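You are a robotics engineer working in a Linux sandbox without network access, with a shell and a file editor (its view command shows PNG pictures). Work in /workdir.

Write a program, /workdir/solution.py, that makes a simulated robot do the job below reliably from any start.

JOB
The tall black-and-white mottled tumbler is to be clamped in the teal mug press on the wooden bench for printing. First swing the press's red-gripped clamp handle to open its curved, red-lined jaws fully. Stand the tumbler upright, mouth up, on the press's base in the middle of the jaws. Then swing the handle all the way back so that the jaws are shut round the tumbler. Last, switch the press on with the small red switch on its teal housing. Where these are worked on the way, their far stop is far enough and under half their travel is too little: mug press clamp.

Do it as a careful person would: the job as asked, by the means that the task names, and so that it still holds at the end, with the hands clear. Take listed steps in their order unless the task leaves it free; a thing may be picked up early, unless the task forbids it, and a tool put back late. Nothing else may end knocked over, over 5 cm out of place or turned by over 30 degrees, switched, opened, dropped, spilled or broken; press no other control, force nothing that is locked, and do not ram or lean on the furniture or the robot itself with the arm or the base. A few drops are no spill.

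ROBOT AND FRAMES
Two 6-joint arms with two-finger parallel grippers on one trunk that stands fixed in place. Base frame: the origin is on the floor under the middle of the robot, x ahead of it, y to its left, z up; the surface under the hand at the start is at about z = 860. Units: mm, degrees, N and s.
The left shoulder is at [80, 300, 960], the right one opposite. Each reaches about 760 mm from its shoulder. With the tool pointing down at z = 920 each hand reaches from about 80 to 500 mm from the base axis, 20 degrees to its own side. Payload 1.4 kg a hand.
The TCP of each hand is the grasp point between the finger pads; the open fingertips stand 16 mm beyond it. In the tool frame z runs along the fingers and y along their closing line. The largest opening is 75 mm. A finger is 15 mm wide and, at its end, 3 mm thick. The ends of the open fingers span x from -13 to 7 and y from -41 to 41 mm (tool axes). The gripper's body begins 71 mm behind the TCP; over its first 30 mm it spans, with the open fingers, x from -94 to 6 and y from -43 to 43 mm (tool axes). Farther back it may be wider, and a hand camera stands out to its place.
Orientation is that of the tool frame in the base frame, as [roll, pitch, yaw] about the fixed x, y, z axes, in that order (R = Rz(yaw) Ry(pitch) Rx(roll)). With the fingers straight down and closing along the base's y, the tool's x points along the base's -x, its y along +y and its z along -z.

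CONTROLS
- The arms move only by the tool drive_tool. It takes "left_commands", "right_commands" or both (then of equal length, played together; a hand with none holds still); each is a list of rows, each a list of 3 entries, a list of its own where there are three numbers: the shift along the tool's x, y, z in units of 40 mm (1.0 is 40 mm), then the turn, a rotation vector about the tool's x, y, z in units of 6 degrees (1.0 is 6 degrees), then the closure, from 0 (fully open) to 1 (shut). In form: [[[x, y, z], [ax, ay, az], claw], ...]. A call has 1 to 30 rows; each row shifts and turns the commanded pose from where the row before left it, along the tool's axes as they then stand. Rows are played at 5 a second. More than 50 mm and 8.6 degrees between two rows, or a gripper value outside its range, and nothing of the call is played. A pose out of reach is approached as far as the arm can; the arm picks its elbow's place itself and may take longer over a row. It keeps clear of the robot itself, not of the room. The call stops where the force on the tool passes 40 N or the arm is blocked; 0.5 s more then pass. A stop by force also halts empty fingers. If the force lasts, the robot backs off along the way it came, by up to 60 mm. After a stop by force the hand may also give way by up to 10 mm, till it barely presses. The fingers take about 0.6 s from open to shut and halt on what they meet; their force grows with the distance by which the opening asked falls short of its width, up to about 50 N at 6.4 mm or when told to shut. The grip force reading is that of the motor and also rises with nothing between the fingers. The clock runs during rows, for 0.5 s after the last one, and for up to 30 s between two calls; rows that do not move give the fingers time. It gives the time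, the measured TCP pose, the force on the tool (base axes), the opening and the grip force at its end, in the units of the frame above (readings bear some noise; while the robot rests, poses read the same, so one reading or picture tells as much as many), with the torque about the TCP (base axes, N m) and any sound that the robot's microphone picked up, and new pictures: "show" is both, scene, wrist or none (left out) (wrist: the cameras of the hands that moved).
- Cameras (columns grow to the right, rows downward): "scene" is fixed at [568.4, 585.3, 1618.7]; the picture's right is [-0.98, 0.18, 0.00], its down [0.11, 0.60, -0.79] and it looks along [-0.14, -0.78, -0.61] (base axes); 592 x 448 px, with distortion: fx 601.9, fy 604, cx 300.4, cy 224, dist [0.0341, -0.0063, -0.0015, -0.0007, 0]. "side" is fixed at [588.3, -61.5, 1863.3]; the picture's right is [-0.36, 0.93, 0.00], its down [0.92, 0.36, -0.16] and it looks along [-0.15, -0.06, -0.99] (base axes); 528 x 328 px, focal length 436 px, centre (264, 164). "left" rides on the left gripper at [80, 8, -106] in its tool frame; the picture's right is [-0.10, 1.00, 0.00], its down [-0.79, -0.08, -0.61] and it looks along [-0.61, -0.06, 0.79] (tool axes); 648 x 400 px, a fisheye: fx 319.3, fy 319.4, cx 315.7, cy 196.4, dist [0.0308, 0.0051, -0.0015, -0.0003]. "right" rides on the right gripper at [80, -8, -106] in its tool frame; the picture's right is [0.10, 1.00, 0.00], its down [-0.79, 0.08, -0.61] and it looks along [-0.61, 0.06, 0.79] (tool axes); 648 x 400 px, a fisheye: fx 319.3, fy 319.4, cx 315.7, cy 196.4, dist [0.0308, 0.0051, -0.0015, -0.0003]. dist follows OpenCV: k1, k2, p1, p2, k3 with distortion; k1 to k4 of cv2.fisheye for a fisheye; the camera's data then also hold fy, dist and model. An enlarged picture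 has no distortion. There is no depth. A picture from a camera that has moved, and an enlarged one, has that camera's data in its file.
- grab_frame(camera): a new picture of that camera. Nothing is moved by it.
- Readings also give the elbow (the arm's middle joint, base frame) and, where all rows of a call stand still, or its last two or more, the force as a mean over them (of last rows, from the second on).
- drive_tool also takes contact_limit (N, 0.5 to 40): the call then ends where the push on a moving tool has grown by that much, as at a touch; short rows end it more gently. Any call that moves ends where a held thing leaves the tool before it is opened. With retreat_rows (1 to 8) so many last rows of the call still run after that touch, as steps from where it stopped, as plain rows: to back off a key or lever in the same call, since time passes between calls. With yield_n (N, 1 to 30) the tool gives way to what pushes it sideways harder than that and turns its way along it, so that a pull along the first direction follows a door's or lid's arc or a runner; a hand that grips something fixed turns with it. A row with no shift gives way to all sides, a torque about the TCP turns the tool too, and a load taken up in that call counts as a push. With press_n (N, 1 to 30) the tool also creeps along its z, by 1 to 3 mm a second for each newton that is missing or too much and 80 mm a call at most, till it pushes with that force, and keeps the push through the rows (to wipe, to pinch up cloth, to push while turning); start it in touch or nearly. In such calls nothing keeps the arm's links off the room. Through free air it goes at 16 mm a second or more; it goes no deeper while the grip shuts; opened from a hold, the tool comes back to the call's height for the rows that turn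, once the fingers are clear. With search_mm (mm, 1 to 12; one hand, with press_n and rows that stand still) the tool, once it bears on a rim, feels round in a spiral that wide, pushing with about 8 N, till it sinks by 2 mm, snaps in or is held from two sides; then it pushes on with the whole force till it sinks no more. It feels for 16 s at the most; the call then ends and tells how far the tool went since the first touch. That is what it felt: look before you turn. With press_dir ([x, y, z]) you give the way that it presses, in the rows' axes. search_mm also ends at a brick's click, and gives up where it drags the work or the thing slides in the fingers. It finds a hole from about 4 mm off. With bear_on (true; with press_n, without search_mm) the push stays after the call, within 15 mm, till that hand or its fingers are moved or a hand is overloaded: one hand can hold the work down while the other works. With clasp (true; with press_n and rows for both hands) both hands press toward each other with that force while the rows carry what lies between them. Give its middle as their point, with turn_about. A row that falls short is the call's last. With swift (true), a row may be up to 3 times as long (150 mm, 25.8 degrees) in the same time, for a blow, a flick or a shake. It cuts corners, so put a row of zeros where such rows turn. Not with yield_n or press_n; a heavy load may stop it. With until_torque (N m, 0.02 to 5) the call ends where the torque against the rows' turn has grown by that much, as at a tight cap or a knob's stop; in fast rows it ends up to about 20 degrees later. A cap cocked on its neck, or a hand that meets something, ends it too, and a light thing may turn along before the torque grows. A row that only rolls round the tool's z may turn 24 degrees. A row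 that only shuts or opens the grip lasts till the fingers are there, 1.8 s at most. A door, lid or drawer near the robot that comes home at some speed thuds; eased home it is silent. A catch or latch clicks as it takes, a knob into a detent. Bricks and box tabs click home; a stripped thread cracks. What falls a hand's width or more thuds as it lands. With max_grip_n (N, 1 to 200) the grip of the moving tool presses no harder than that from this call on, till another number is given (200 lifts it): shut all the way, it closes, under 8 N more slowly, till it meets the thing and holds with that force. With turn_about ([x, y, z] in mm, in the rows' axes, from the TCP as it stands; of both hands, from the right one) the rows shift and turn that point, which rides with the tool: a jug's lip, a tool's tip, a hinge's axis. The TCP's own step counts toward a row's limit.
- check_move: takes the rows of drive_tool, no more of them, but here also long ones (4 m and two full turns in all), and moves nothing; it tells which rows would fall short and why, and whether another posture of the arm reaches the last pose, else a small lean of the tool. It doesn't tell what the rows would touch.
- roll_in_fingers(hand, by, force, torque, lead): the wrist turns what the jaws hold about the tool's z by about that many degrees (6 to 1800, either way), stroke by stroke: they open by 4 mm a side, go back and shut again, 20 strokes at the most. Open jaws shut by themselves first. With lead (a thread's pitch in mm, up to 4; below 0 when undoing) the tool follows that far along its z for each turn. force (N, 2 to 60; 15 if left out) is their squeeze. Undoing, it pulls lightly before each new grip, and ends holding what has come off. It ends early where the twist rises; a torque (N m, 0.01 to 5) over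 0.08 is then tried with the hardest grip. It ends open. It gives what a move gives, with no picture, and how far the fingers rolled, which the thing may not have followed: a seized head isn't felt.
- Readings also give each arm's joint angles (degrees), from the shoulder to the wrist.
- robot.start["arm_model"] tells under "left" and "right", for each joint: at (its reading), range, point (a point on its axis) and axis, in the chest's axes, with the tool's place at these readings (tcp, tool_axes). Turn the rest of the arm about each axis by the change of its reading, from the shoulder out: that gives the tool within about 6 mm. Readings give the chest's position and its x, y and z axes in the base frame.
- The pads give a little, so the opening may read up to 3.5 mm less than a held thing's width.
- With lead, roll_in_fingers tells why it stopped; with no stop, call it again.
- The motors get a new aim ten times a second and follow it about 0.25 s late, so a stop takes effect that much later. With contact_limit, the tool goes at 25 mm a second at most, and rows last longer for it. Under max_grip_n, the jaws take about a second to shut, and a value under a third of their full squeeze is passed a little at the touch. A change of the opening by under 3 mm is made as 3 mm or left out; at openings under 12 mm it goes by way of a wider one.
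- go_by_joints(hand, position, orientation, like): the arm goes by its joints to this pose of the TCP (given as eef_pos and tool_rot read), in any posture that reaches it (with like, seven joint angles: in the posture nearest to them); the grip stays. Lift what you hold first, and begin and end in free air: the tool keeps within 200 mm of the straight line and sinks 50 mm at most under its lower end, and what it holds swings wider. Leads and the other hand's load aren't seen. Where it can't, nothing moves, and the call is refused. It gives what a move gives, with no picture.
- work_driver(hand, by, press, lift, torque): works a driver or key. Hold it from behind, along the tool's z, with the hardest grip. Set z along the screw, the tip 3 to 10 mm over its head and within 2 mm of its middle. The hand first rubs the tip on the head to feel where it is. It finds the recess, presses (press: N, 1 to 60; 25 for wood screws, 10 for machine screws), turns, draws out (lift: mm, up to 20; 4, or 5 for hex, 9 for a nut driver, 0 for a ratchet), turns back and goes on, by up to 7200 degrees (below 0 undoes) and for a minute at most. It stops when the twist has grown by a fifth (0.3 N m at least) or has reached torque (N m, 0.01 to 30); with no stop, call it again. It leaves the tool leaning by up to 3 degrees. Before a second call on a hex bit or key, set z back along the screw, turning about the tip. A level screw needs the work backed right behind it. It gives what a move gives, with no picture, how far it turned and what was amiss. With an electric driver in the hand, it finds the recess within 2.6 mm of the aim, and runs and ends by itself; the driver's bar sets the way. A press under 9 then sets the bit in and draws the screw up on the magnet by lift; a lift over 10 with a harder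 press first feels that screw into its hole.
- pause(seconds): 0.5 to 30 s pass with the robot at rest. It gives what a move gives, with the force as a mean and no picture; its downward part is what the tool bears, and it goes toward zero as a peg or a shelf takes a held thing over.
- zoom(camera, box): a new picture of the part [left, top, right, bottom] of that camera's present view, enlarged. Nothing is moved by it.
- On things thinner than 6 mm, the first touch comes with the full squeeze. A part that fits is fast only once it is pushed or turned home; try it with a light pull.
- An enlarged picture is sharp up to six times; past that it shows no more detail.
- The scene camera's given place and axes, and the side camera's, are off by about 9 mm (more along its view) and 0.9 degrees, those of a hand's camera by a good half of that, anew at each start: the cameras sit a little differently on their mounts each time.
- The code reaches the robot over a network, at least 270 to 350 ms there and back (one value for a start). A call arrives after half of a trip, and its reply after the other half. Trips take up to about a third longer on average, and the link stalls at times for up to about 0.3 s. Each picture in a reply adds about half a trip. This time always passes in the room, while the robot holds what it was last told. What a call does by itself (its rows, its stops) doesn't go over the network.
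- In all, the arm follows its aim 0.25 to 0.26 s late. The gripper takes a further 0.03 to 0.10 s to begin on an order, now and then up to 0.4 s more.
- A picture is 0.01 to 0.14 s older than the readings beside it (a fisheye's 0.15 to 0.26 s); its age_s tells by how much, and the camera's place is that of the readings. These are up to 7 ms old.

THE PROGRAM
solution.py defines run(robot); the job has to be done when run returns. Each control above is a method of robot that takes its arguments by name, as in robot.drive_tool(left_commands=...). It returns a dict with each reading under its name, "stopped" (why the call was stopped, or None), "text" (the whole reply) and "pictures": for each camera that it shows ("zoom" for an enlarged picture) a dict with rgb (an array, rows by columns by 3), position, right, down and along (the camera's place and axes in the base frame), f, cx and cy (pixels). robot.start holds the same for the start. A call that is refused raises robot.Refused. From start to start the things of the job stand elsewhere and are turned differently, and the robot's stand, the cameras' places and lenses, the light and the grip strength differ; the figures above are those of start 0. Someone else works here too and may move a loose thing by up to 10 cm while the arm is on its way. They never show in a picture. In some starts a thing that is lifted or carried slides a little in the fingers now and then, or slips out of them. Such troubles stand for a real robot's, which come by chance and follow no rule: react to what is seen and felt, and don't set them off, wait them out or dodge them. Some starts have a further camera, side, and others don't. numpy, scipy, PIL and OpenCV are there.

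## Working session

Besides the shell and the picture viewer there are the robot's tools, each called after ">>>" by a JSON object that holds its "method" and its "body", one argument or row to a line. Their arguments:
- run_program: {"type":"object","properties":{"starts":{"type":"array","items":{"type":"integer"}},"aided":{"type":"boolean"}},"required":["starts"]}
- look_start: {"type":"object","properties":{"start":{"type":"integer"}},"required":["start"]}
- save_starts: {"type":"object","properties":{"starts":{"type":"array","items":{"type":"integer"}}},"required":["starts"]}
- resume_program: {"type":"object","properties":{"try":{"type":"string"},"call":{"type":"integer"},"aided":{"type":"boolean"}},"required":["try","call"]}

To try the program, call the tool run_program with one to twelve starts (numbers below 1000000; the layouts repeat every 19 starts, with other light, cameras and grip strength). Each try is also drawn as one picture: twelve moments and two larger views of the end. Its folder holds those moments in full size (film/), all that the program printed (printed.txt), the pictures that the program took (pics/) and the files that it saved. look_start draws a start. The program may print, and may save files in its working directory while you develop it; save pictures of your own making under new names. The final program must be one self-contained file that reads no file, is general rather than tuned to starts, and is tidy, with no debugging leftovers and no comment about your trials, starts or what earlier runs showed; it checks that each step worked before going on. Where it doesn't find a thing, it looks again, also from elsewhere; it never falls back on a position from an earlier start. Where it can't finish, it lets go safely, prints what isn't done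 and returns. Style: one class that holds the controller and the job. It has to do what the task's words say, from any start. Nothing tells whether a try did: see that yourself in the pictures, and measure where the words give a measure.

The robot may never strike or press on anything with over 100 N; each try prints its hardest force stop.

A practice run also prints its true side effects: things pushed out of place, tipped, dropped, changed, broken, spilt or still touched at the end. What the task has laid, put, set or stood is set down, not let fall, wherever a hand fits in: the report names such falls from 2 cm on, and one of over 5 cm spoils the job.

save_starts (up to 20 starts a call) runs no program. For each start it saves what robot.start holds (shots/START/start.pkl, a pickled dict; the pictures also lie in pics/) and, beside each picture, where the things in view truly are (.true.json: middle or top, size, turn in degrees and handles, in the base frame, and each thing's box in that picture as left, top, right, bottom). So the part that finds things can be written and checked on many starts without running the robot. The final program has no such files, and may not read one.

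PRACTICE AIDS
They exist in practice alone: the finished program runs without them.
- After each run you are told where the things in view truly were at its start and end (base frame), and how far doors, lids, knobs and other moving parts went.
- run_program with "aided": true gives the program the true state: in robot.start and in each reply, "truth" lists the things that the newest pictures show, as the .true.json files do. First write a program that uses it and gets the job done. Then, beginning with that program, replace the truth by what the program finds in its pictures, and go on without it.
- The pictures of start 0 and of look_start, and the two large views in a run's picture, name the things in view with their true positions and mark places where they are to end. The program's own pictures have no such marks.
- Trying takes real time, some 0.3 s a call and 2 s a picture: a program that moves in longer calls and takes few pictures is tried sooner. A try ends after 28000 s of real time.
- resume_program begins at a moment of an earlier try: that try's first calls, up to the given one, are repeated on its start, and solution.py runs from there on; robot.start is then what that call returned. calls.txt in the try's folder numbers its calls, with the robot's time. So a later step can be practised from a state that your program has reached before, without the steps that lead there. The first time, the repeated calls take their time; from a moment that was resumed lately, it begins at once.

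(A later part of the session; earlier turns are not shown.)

View /tmp/scenes0.png

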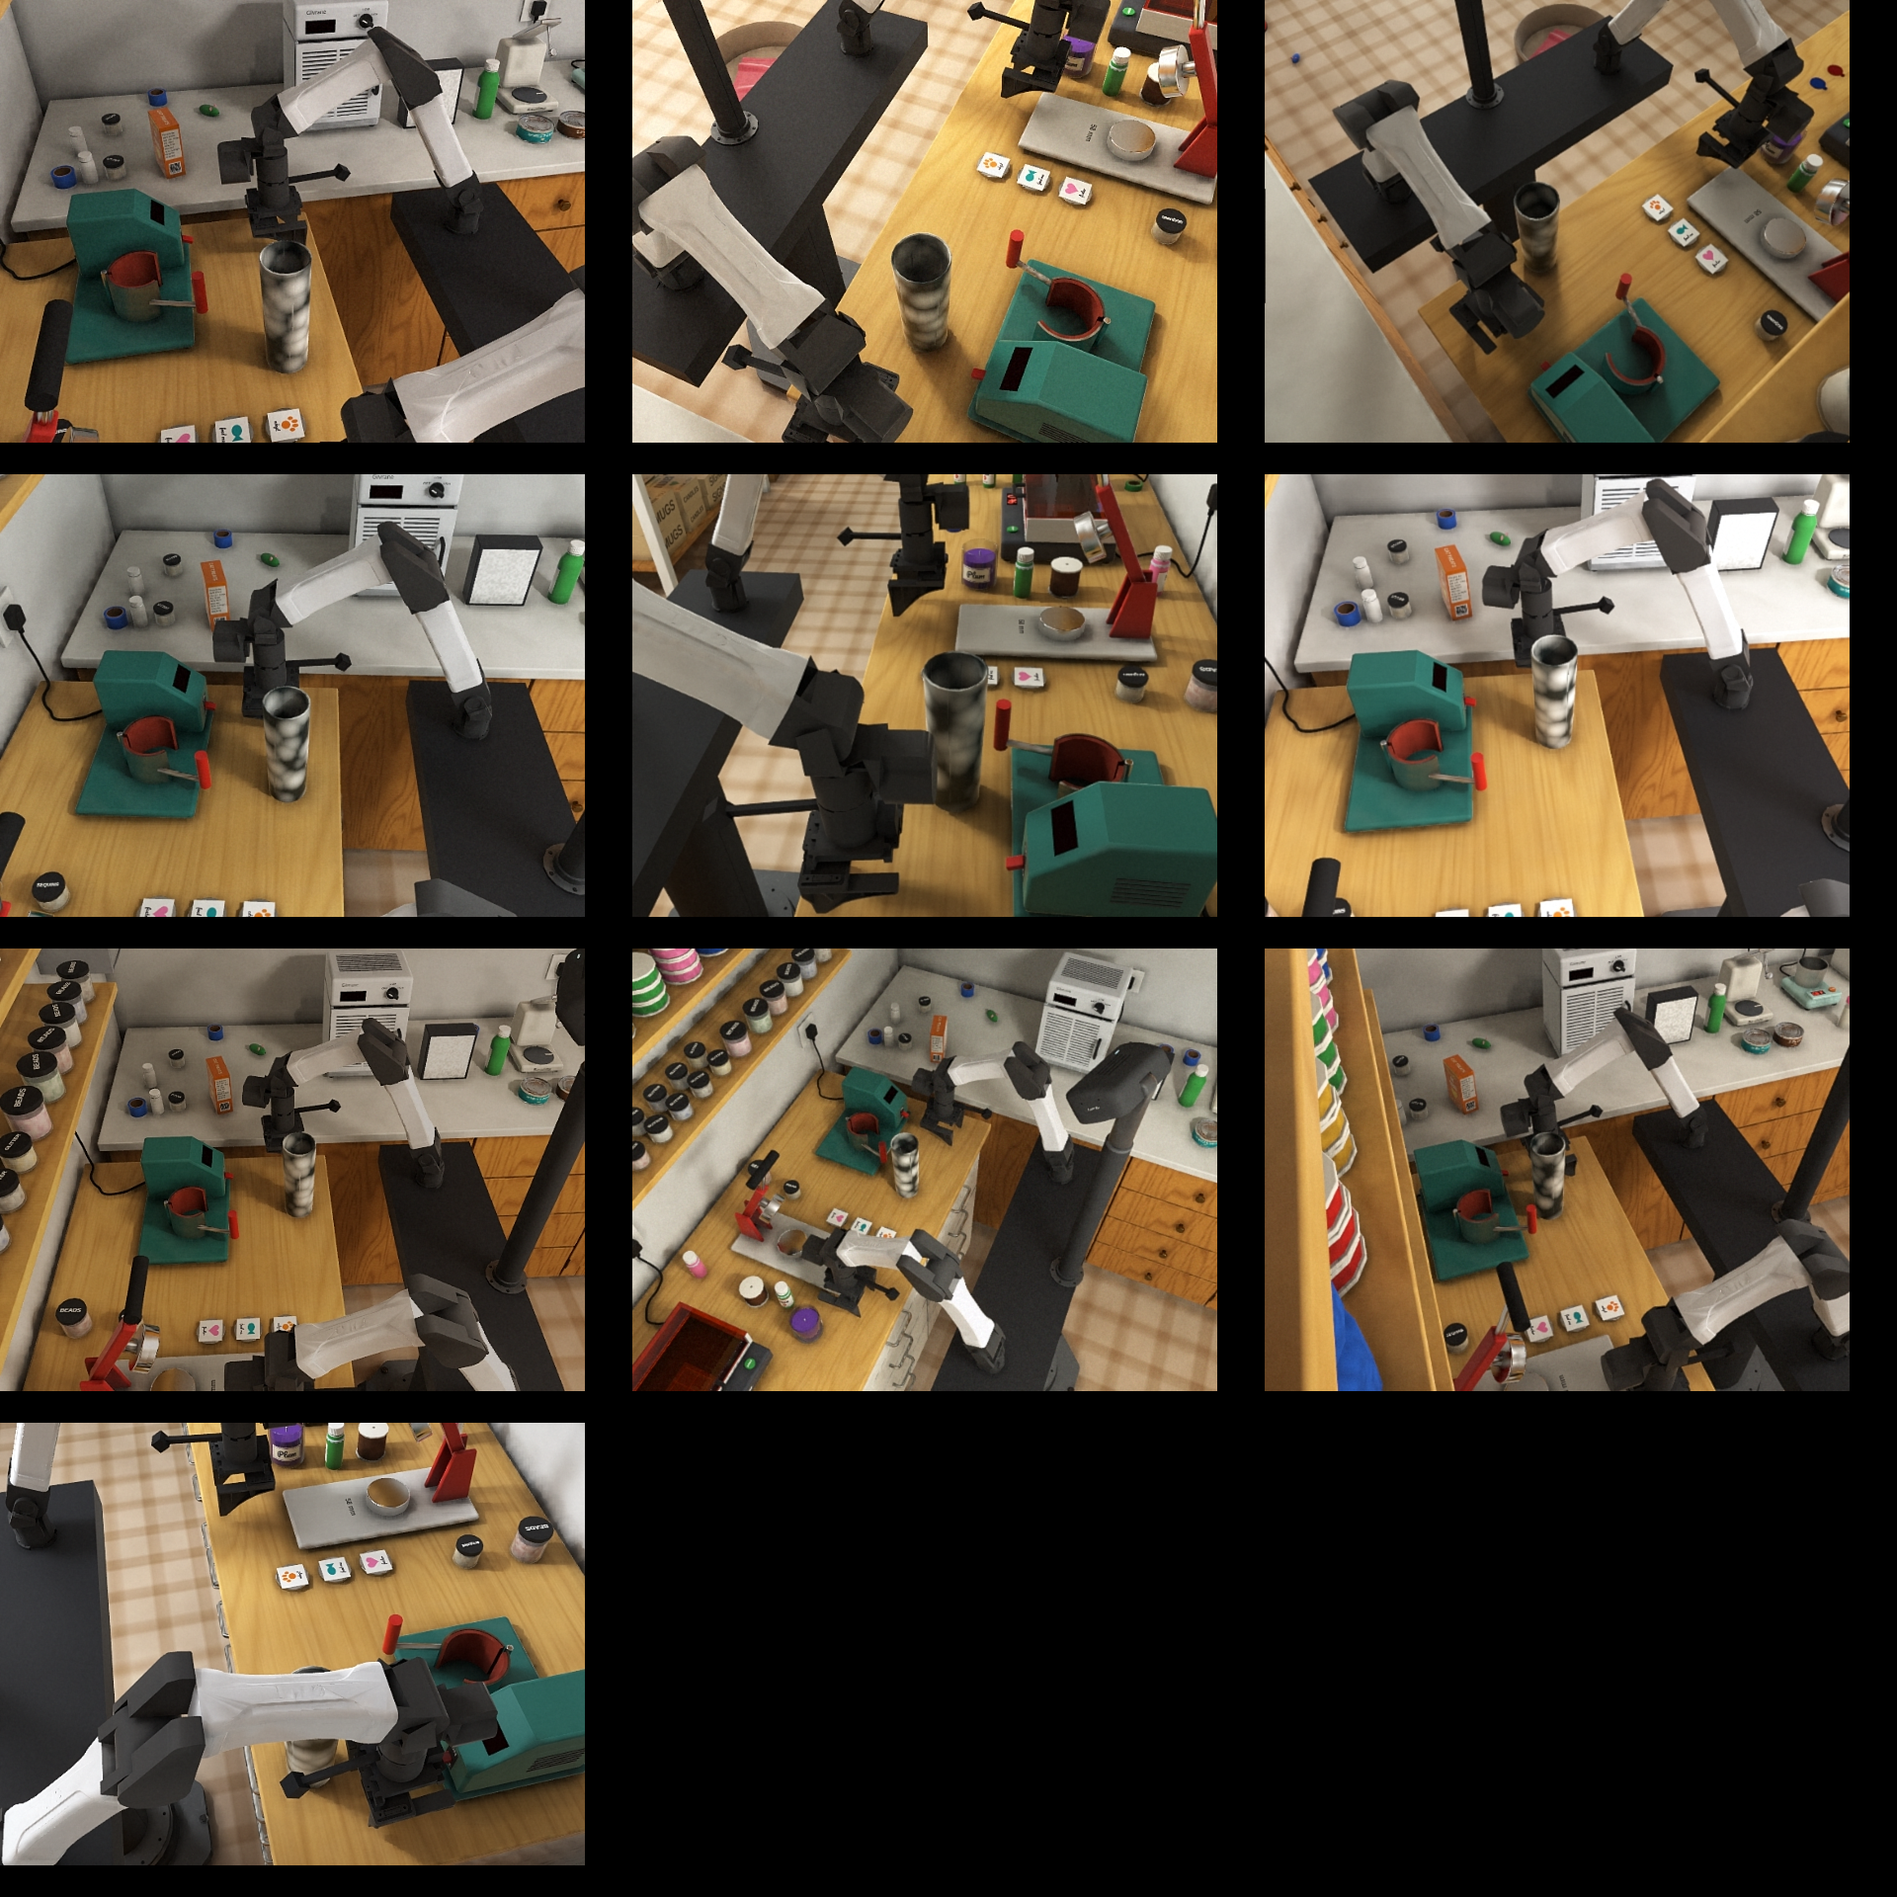

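View /tmp/scenes1.png

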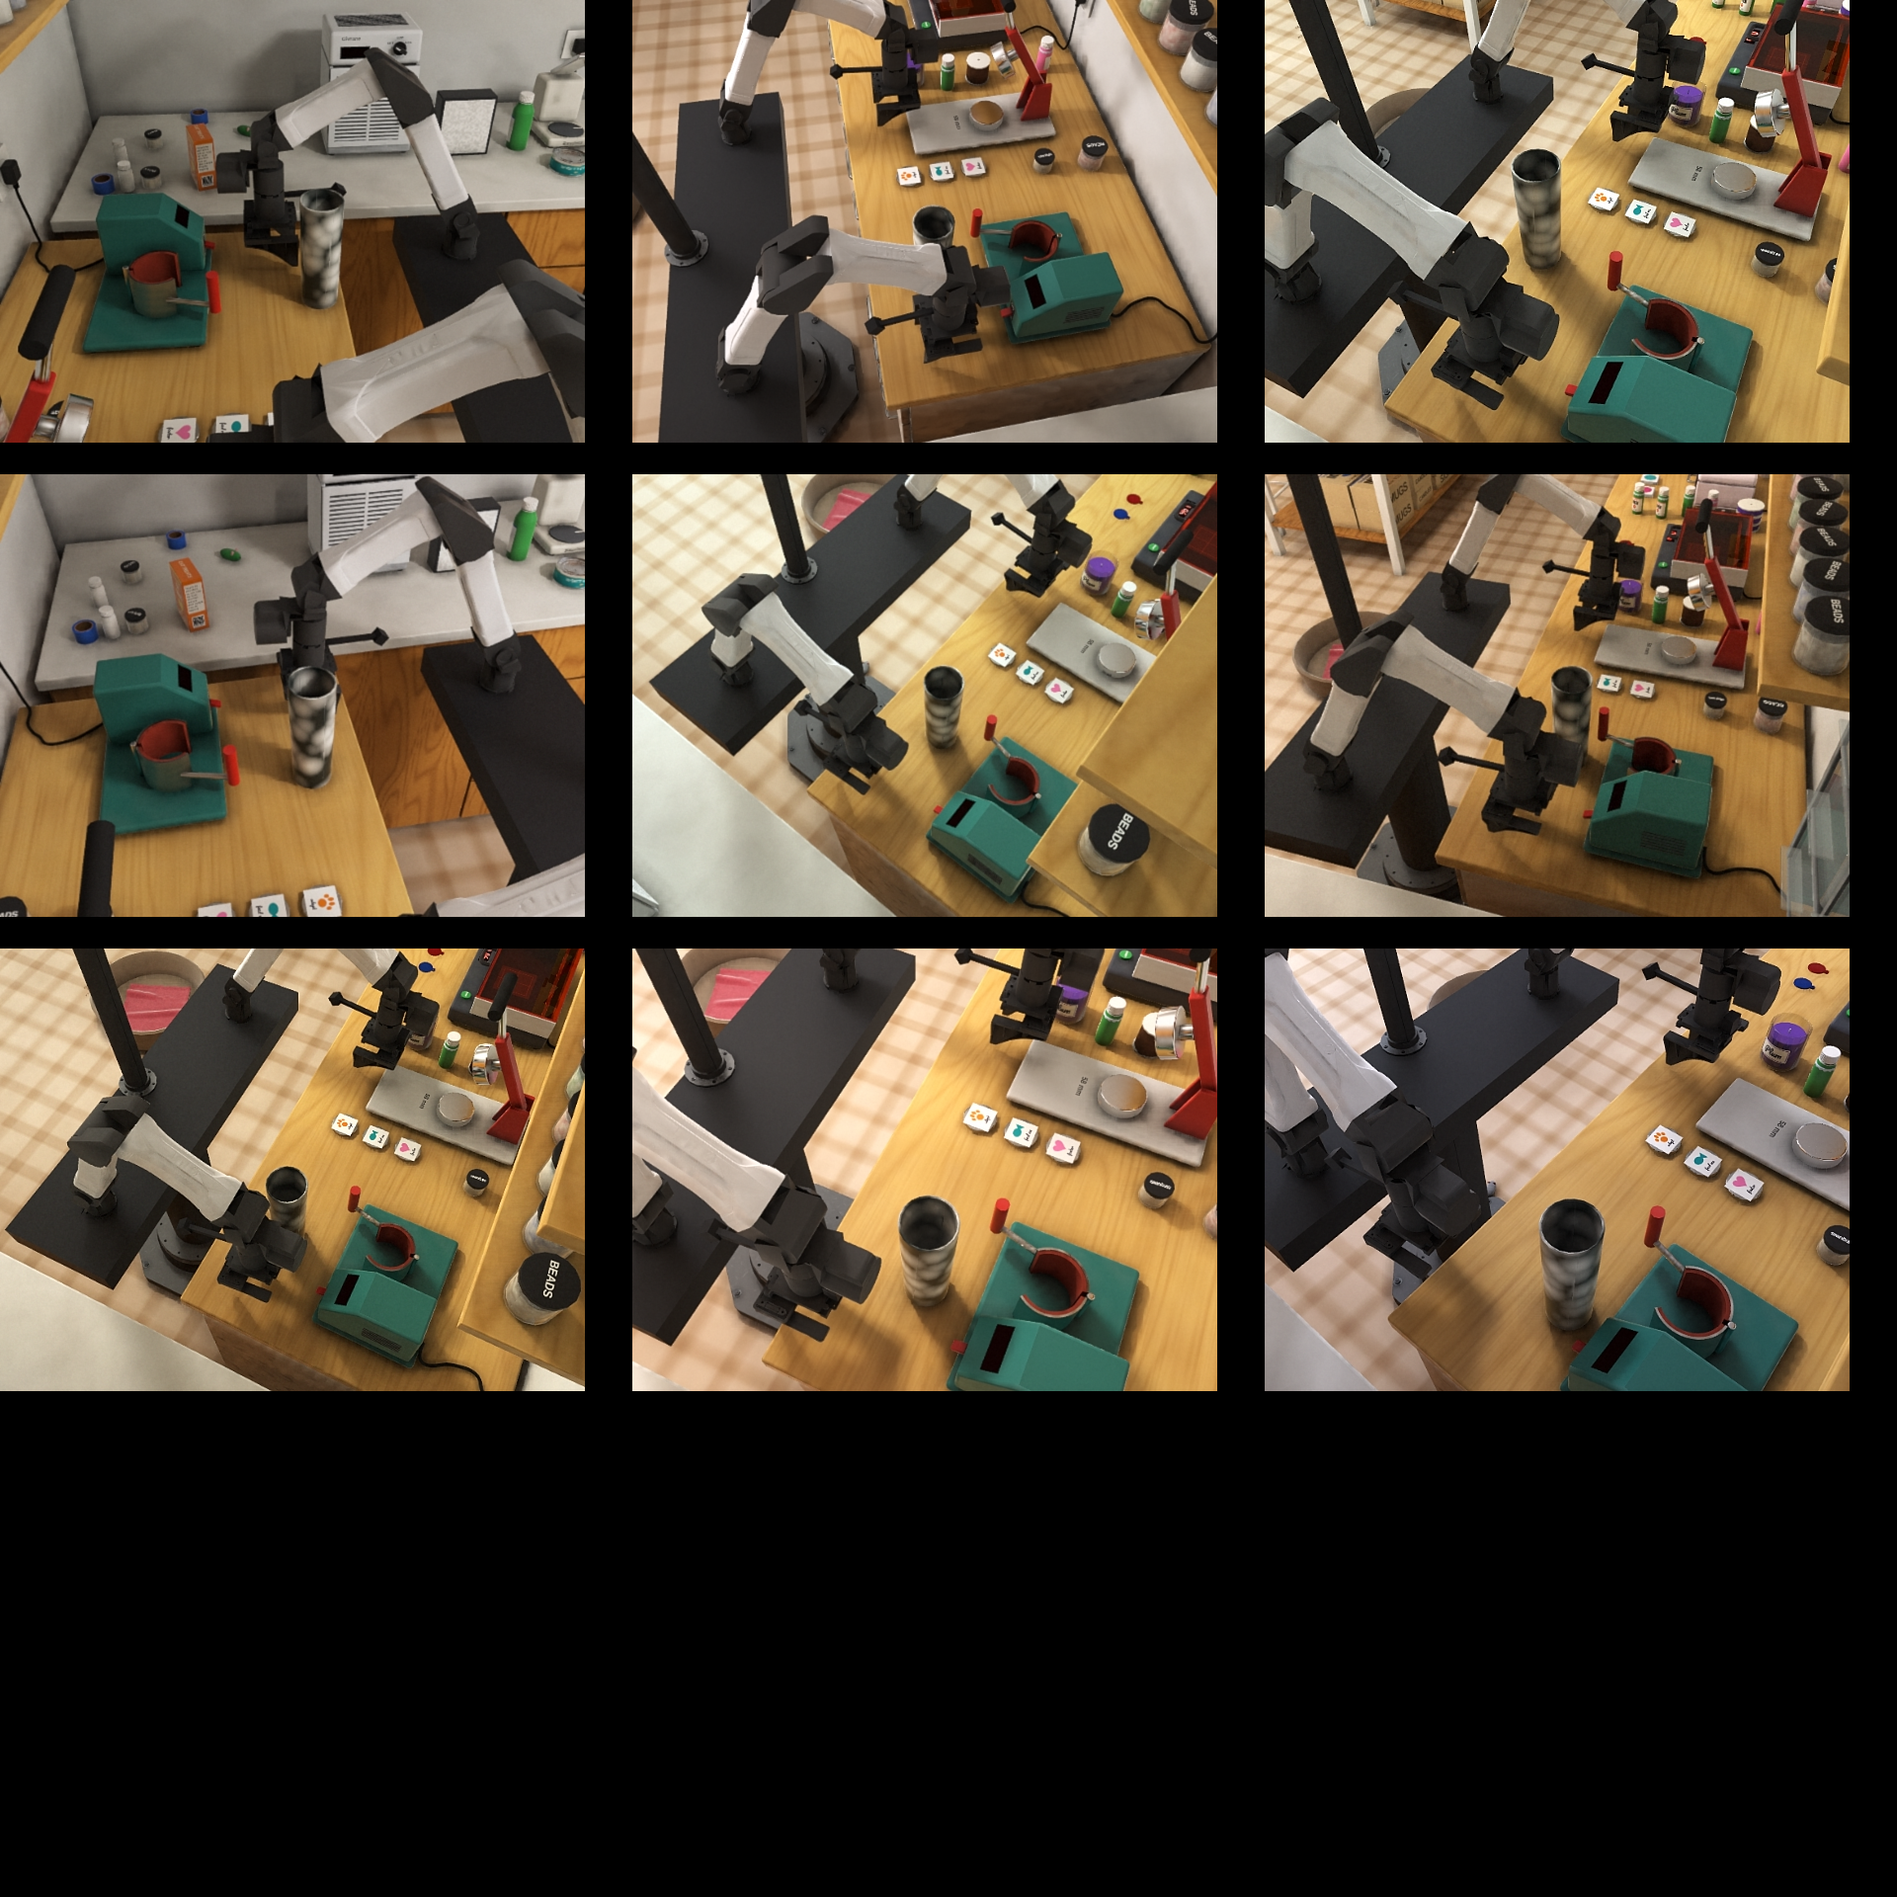

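```bash
cd /workdir; python3 - <<'E'
from PIL import Image
import numpy as np, pickle
W=Image.new('RGB',(530*4,330*5))
for s in range(19):
    im=Image.open(f'/workdir/shots/{s}/pics/000_side.png').convert('RGB')
    W.paste(im,((s%4)*530,(s//4)*330))
    d=pickle.load(open(f'shots/{s}/start.pkl','rb'))
    p=d['pictures']
    print(s,p['side']['position'],p['side']['along'],p['side']['f'],p['scene']['f'],p['right']['f'],p['right']['cx'],p['right']['cy'],p['right']['rgb'].shape, d['right_tool_rot'])
W.save('/tmp/sides.png')
E
```

```text
0 [ 588.3  -61.5 1863.3] [-0.1535 -0.0594 -0.9864] 435.6 601.9 319.3 315.7 196.4 (400, 648, 3) [179.6, 0.5, 179.9]
1 [ 289.6 -133.6 2235.7] [ 0.0852  0.0784 -0.9933] 450.6 601.9 319.3 315.7 196.4 (400, 648, 3) [-179.5, 0.4, 180.0]
2 [ 295.6   41.3 1876.8] [ 0.1749 -0.1628 -0.971 ] 371.0 488.5 319.3 315.7 196.4 (400, 648, 3) [179.7, -0.3, -180.0]
3 [ 2.9530e+02 -4.0000e-01  2.2161e+03] [ 0.1242 -0.0227 -0.992 ] 450.6 601.9 319.3 315.7 196.4 (400, 648, 3) [179.7, 0.5, 179.9]
4 [ 411.1   23.9 1856.2] [ 0.0836 -0.2083 -0.9745] 450.6 601.9 319.3 315.7 196.4 (400, 648, 3) [179.7, -0.6, 179.9]
5 [ 455.6 -197.5 1880.5] [-0.0551  0.0658 -0.9963] 450.6 601.9 319.3 315.7 196.4 (400, 648, 3) [-179.4, 0.3, -179.4]
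6 [ 395.7 -144.5 1887.5] [ 0.0527  0.0375 -0.9979] 391.6 601.9 319.3 315.7 196.4 (400, 648, 3) [179.8, 0.5, 179.7]
7 [ 415.2  -58.6 1858.6] [ 0.0126 -0.0868 -0.9961] 450.6 601.9 319.3 315.7 196.4 (400, 648, 3) [179.6, 0.1, 179.9]
8 [ 355.3  -40.6 1855.3] [ 0.0734 -0.1225 -0.9898] 450.6 601.9 319.3 315.7 196.4 (400, 648, 3) [-179.6, 0.7, 179.9]
9 [ 553.1  -24.5 1874.9] [-0.0939 -0.1437 -0.9852] 450.6 596.2 319.3 315.7 196.4 (400, 648, 3) [-179.7, 0.7, 179.6]
10 [ 116.4   56.6 2204.3] [ 0.271  -0.0656 -0.9603] 450.6 601.9 319.3 315.7 196.4 (400, 648, 3) [179.6, 0.3, -179.9]
11 [ 272.    10.8 1841.6] [ 0.2526 -0.0713 -0.9649] 403.7 601.9 319.3 315.7 196.4 (400, 648, 3) [179.6, 0.4, 179.9]
12 [ 303.1   11.5 1871.4] [ 0.1533 -0.0856 -0.9845] 354.4 543.3 319.3 315.7 196.4 (400, 648, 3) [179.6, 0.3, -180.0]
13 [ 684.1  -96.  1842.3] [-0.2695 -0.0512 -0.9616] 413.6 601.9 319.3 315.7 196.4 (400, 648, 3) [179.7, 0.0, -180.0]
14 [ 808.7   82.8 2164.4] [-0.2837 -0.1886 -0.9402] 450.6 601.9 319.3 315.7 196.4 (400, 648, 3) [-179.6, -0.2, -179.9]
15 [ 357.3   41.7 1856.3] [ 0.086  -0.2283 -0.9698] 450.6 601.9 319.3 315.7 196.4 (400, 648, 3) [179.6, 0.6, -179.9]
16 [ 104.5    9.1 2158.2] [ 0.318  -0.0314 -0.9476] 450.6 601.9 319.3 315.7 196.4 (400, 648, 3) [-179.6, -0.6, 180.0]
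17 [ 558.5 -128.1 2210.1] [-0.1066 -0.0085 -0.9943] 450.6 601.9 319.3 315.7 196.4 (400, 648, 3) [-179.6, 0.2, -179.4]
18 [ 517.4 -216.1 2223.2] [-0.0482  0.057  -0.9972] 450.6 601.9 319.3 315.7 196.4 (400, 648, 3) [-179.5, -0.1, -179.9]
```

View /tmp/sides.png

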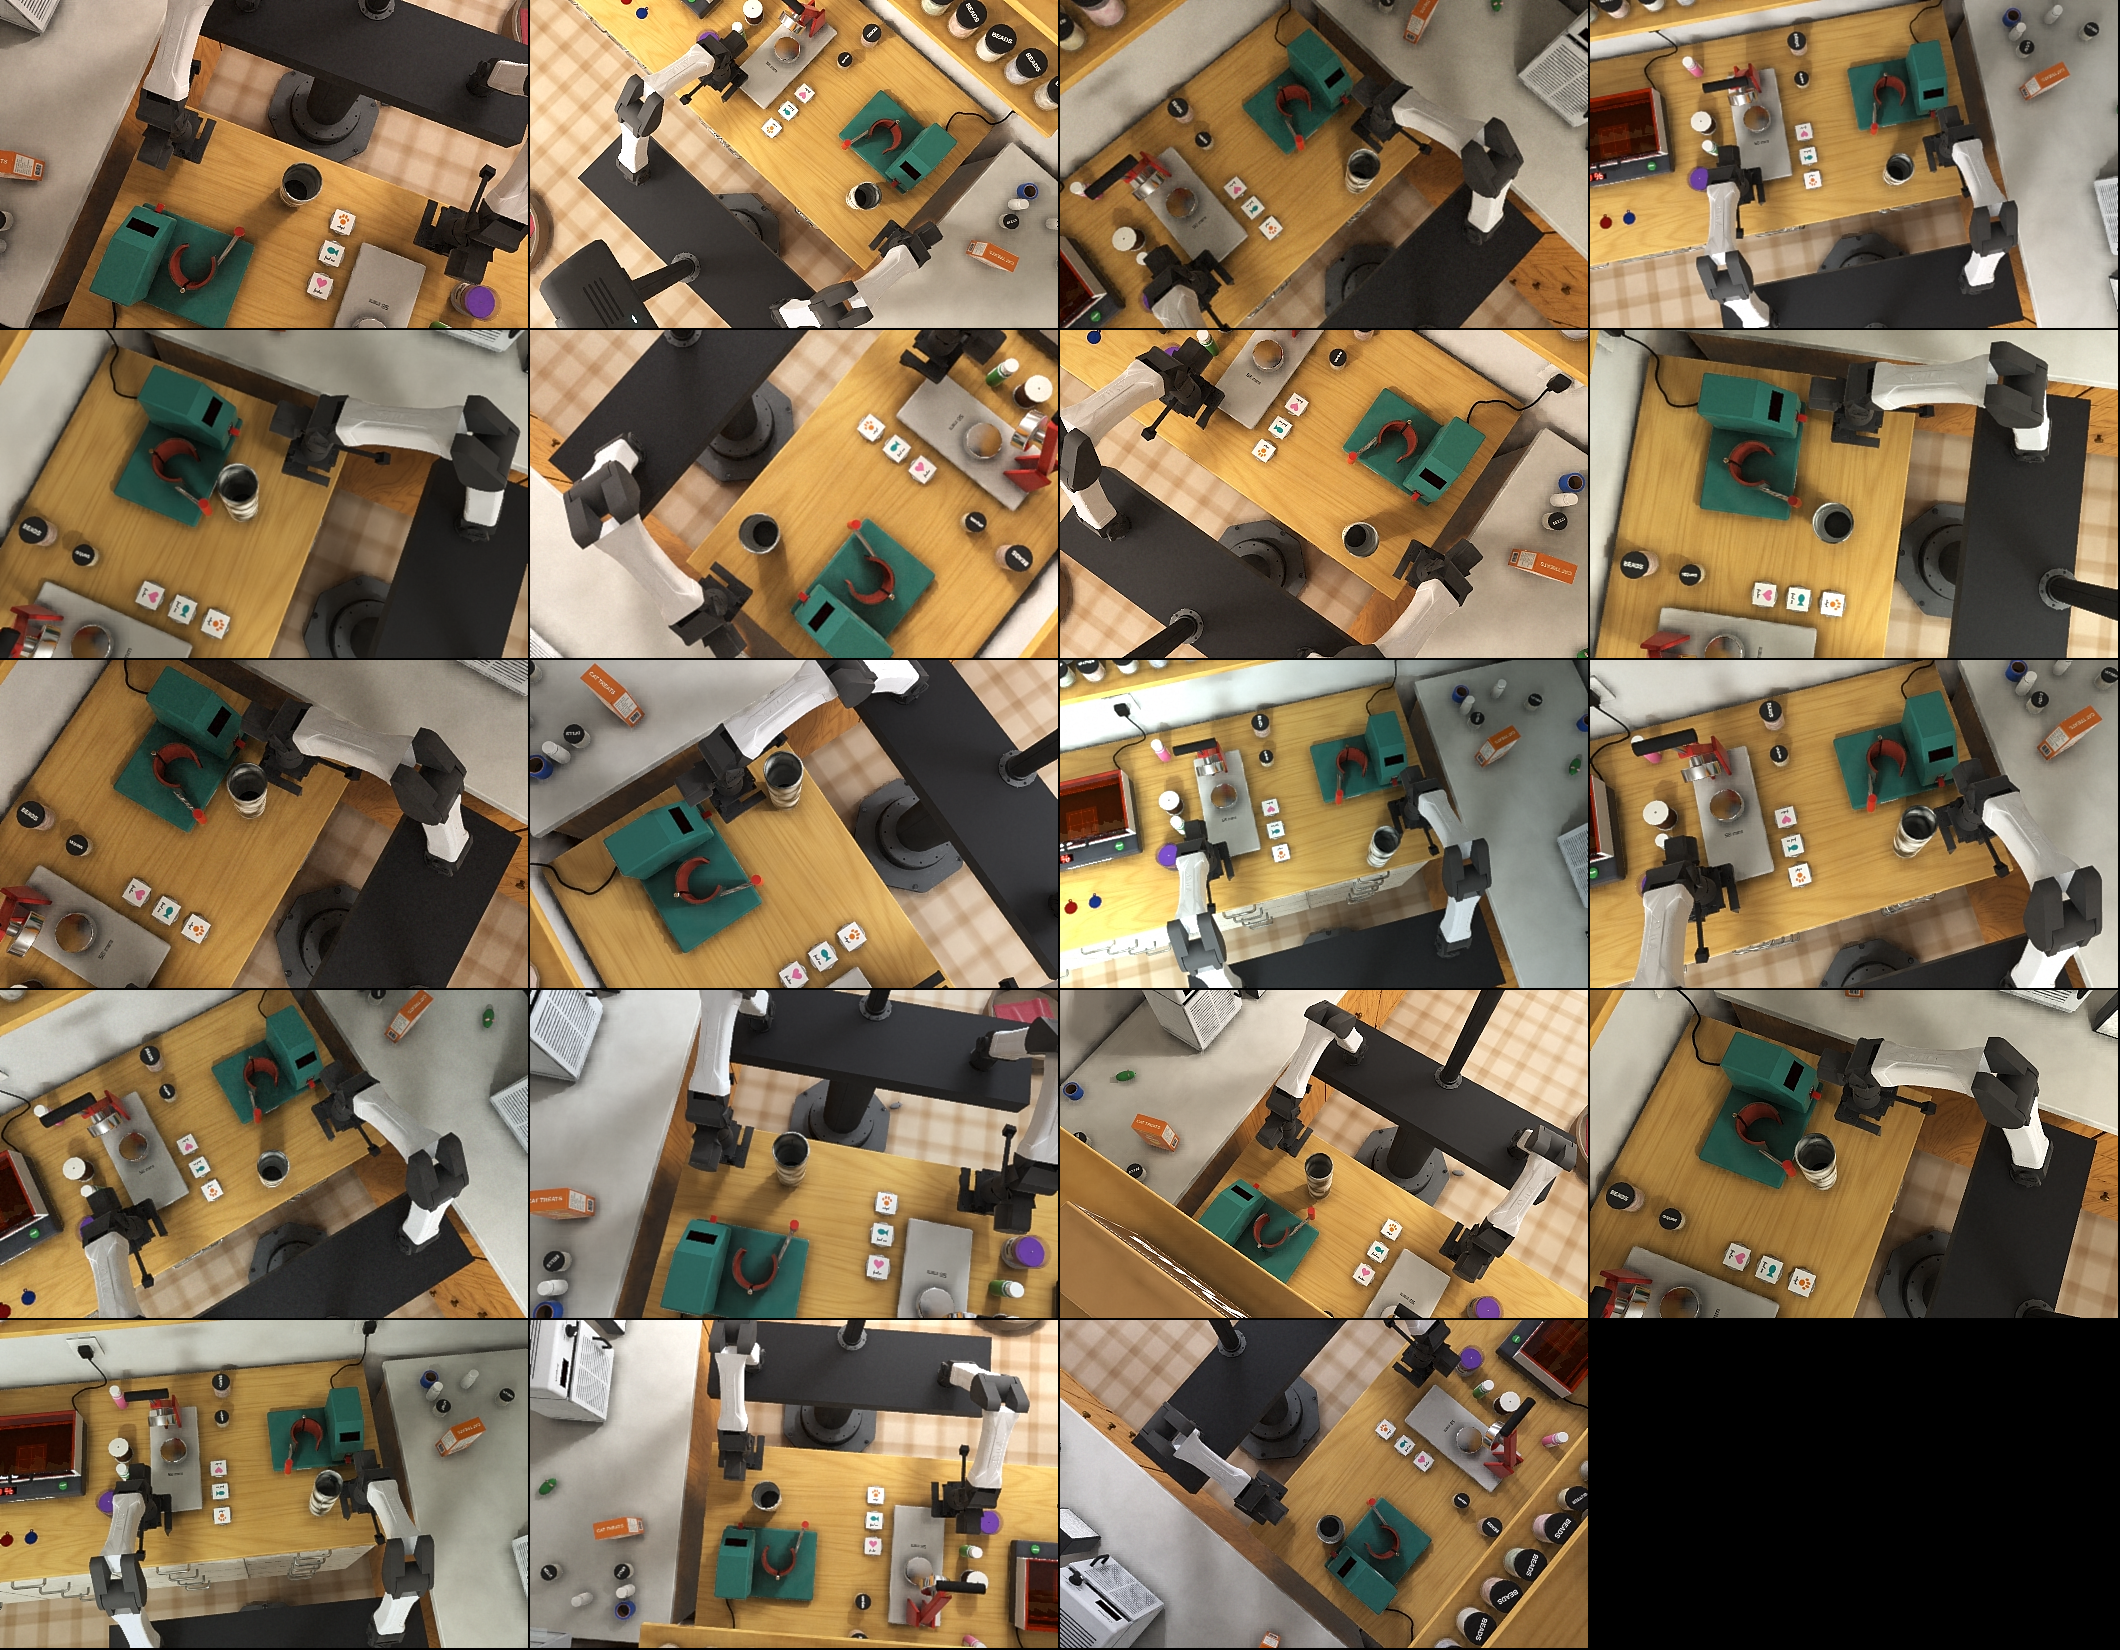

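```bash
cd /workdir; mkdir -p dev; cat > solution.py <<'E'
import numpy as np, pickle
def proj(p,P):
    d=np.array(P,float)-p['position']
    z=d@p['along']
    return np.array([p['cx']+p['f']*(d@p['right'])/z,p['cy']+p['f']*(d@p['down'])/z]),z
def run(robot):
    s=robot.start
    T={t['name']:t for t in s['truth']}
    print(type(s['truth']), list(T))
    out=[]
    cuff=np.array(T['mug press cuff']['top'])
    for cam,c,r in [('scene',cuff+[0,-40,40],190),('scene',T['tall tumbler']['centre'],125),('scene',cuff+[-20,0,40],95),('scene',cuff+[-80,-128,30],60),('side',cuff+[0,-40,40],190)]:
        p=s['pictures'][cam]
        u,z=proj(p,c); h=r*p['f']/z
        H,W=p['rgb'].shape[:2]
        box=[max(0,u[0]-h),max(0,u[1]-h),min(W,u[0]+h),min(H,u[1]+h)]
        try:
            rr=robot.zoom(camera=cam,box=[int(b) for b in box])
        except robot.Refused as e:
            print('refused',e); continue
        z=rr['pictures']['zoom']
        print(cam,box,{k:(v.shape if k=='rgb' else v) for k,v in z.items()}, list(rr))
        print(rr['text'])
E
```

```text
(no output)
```

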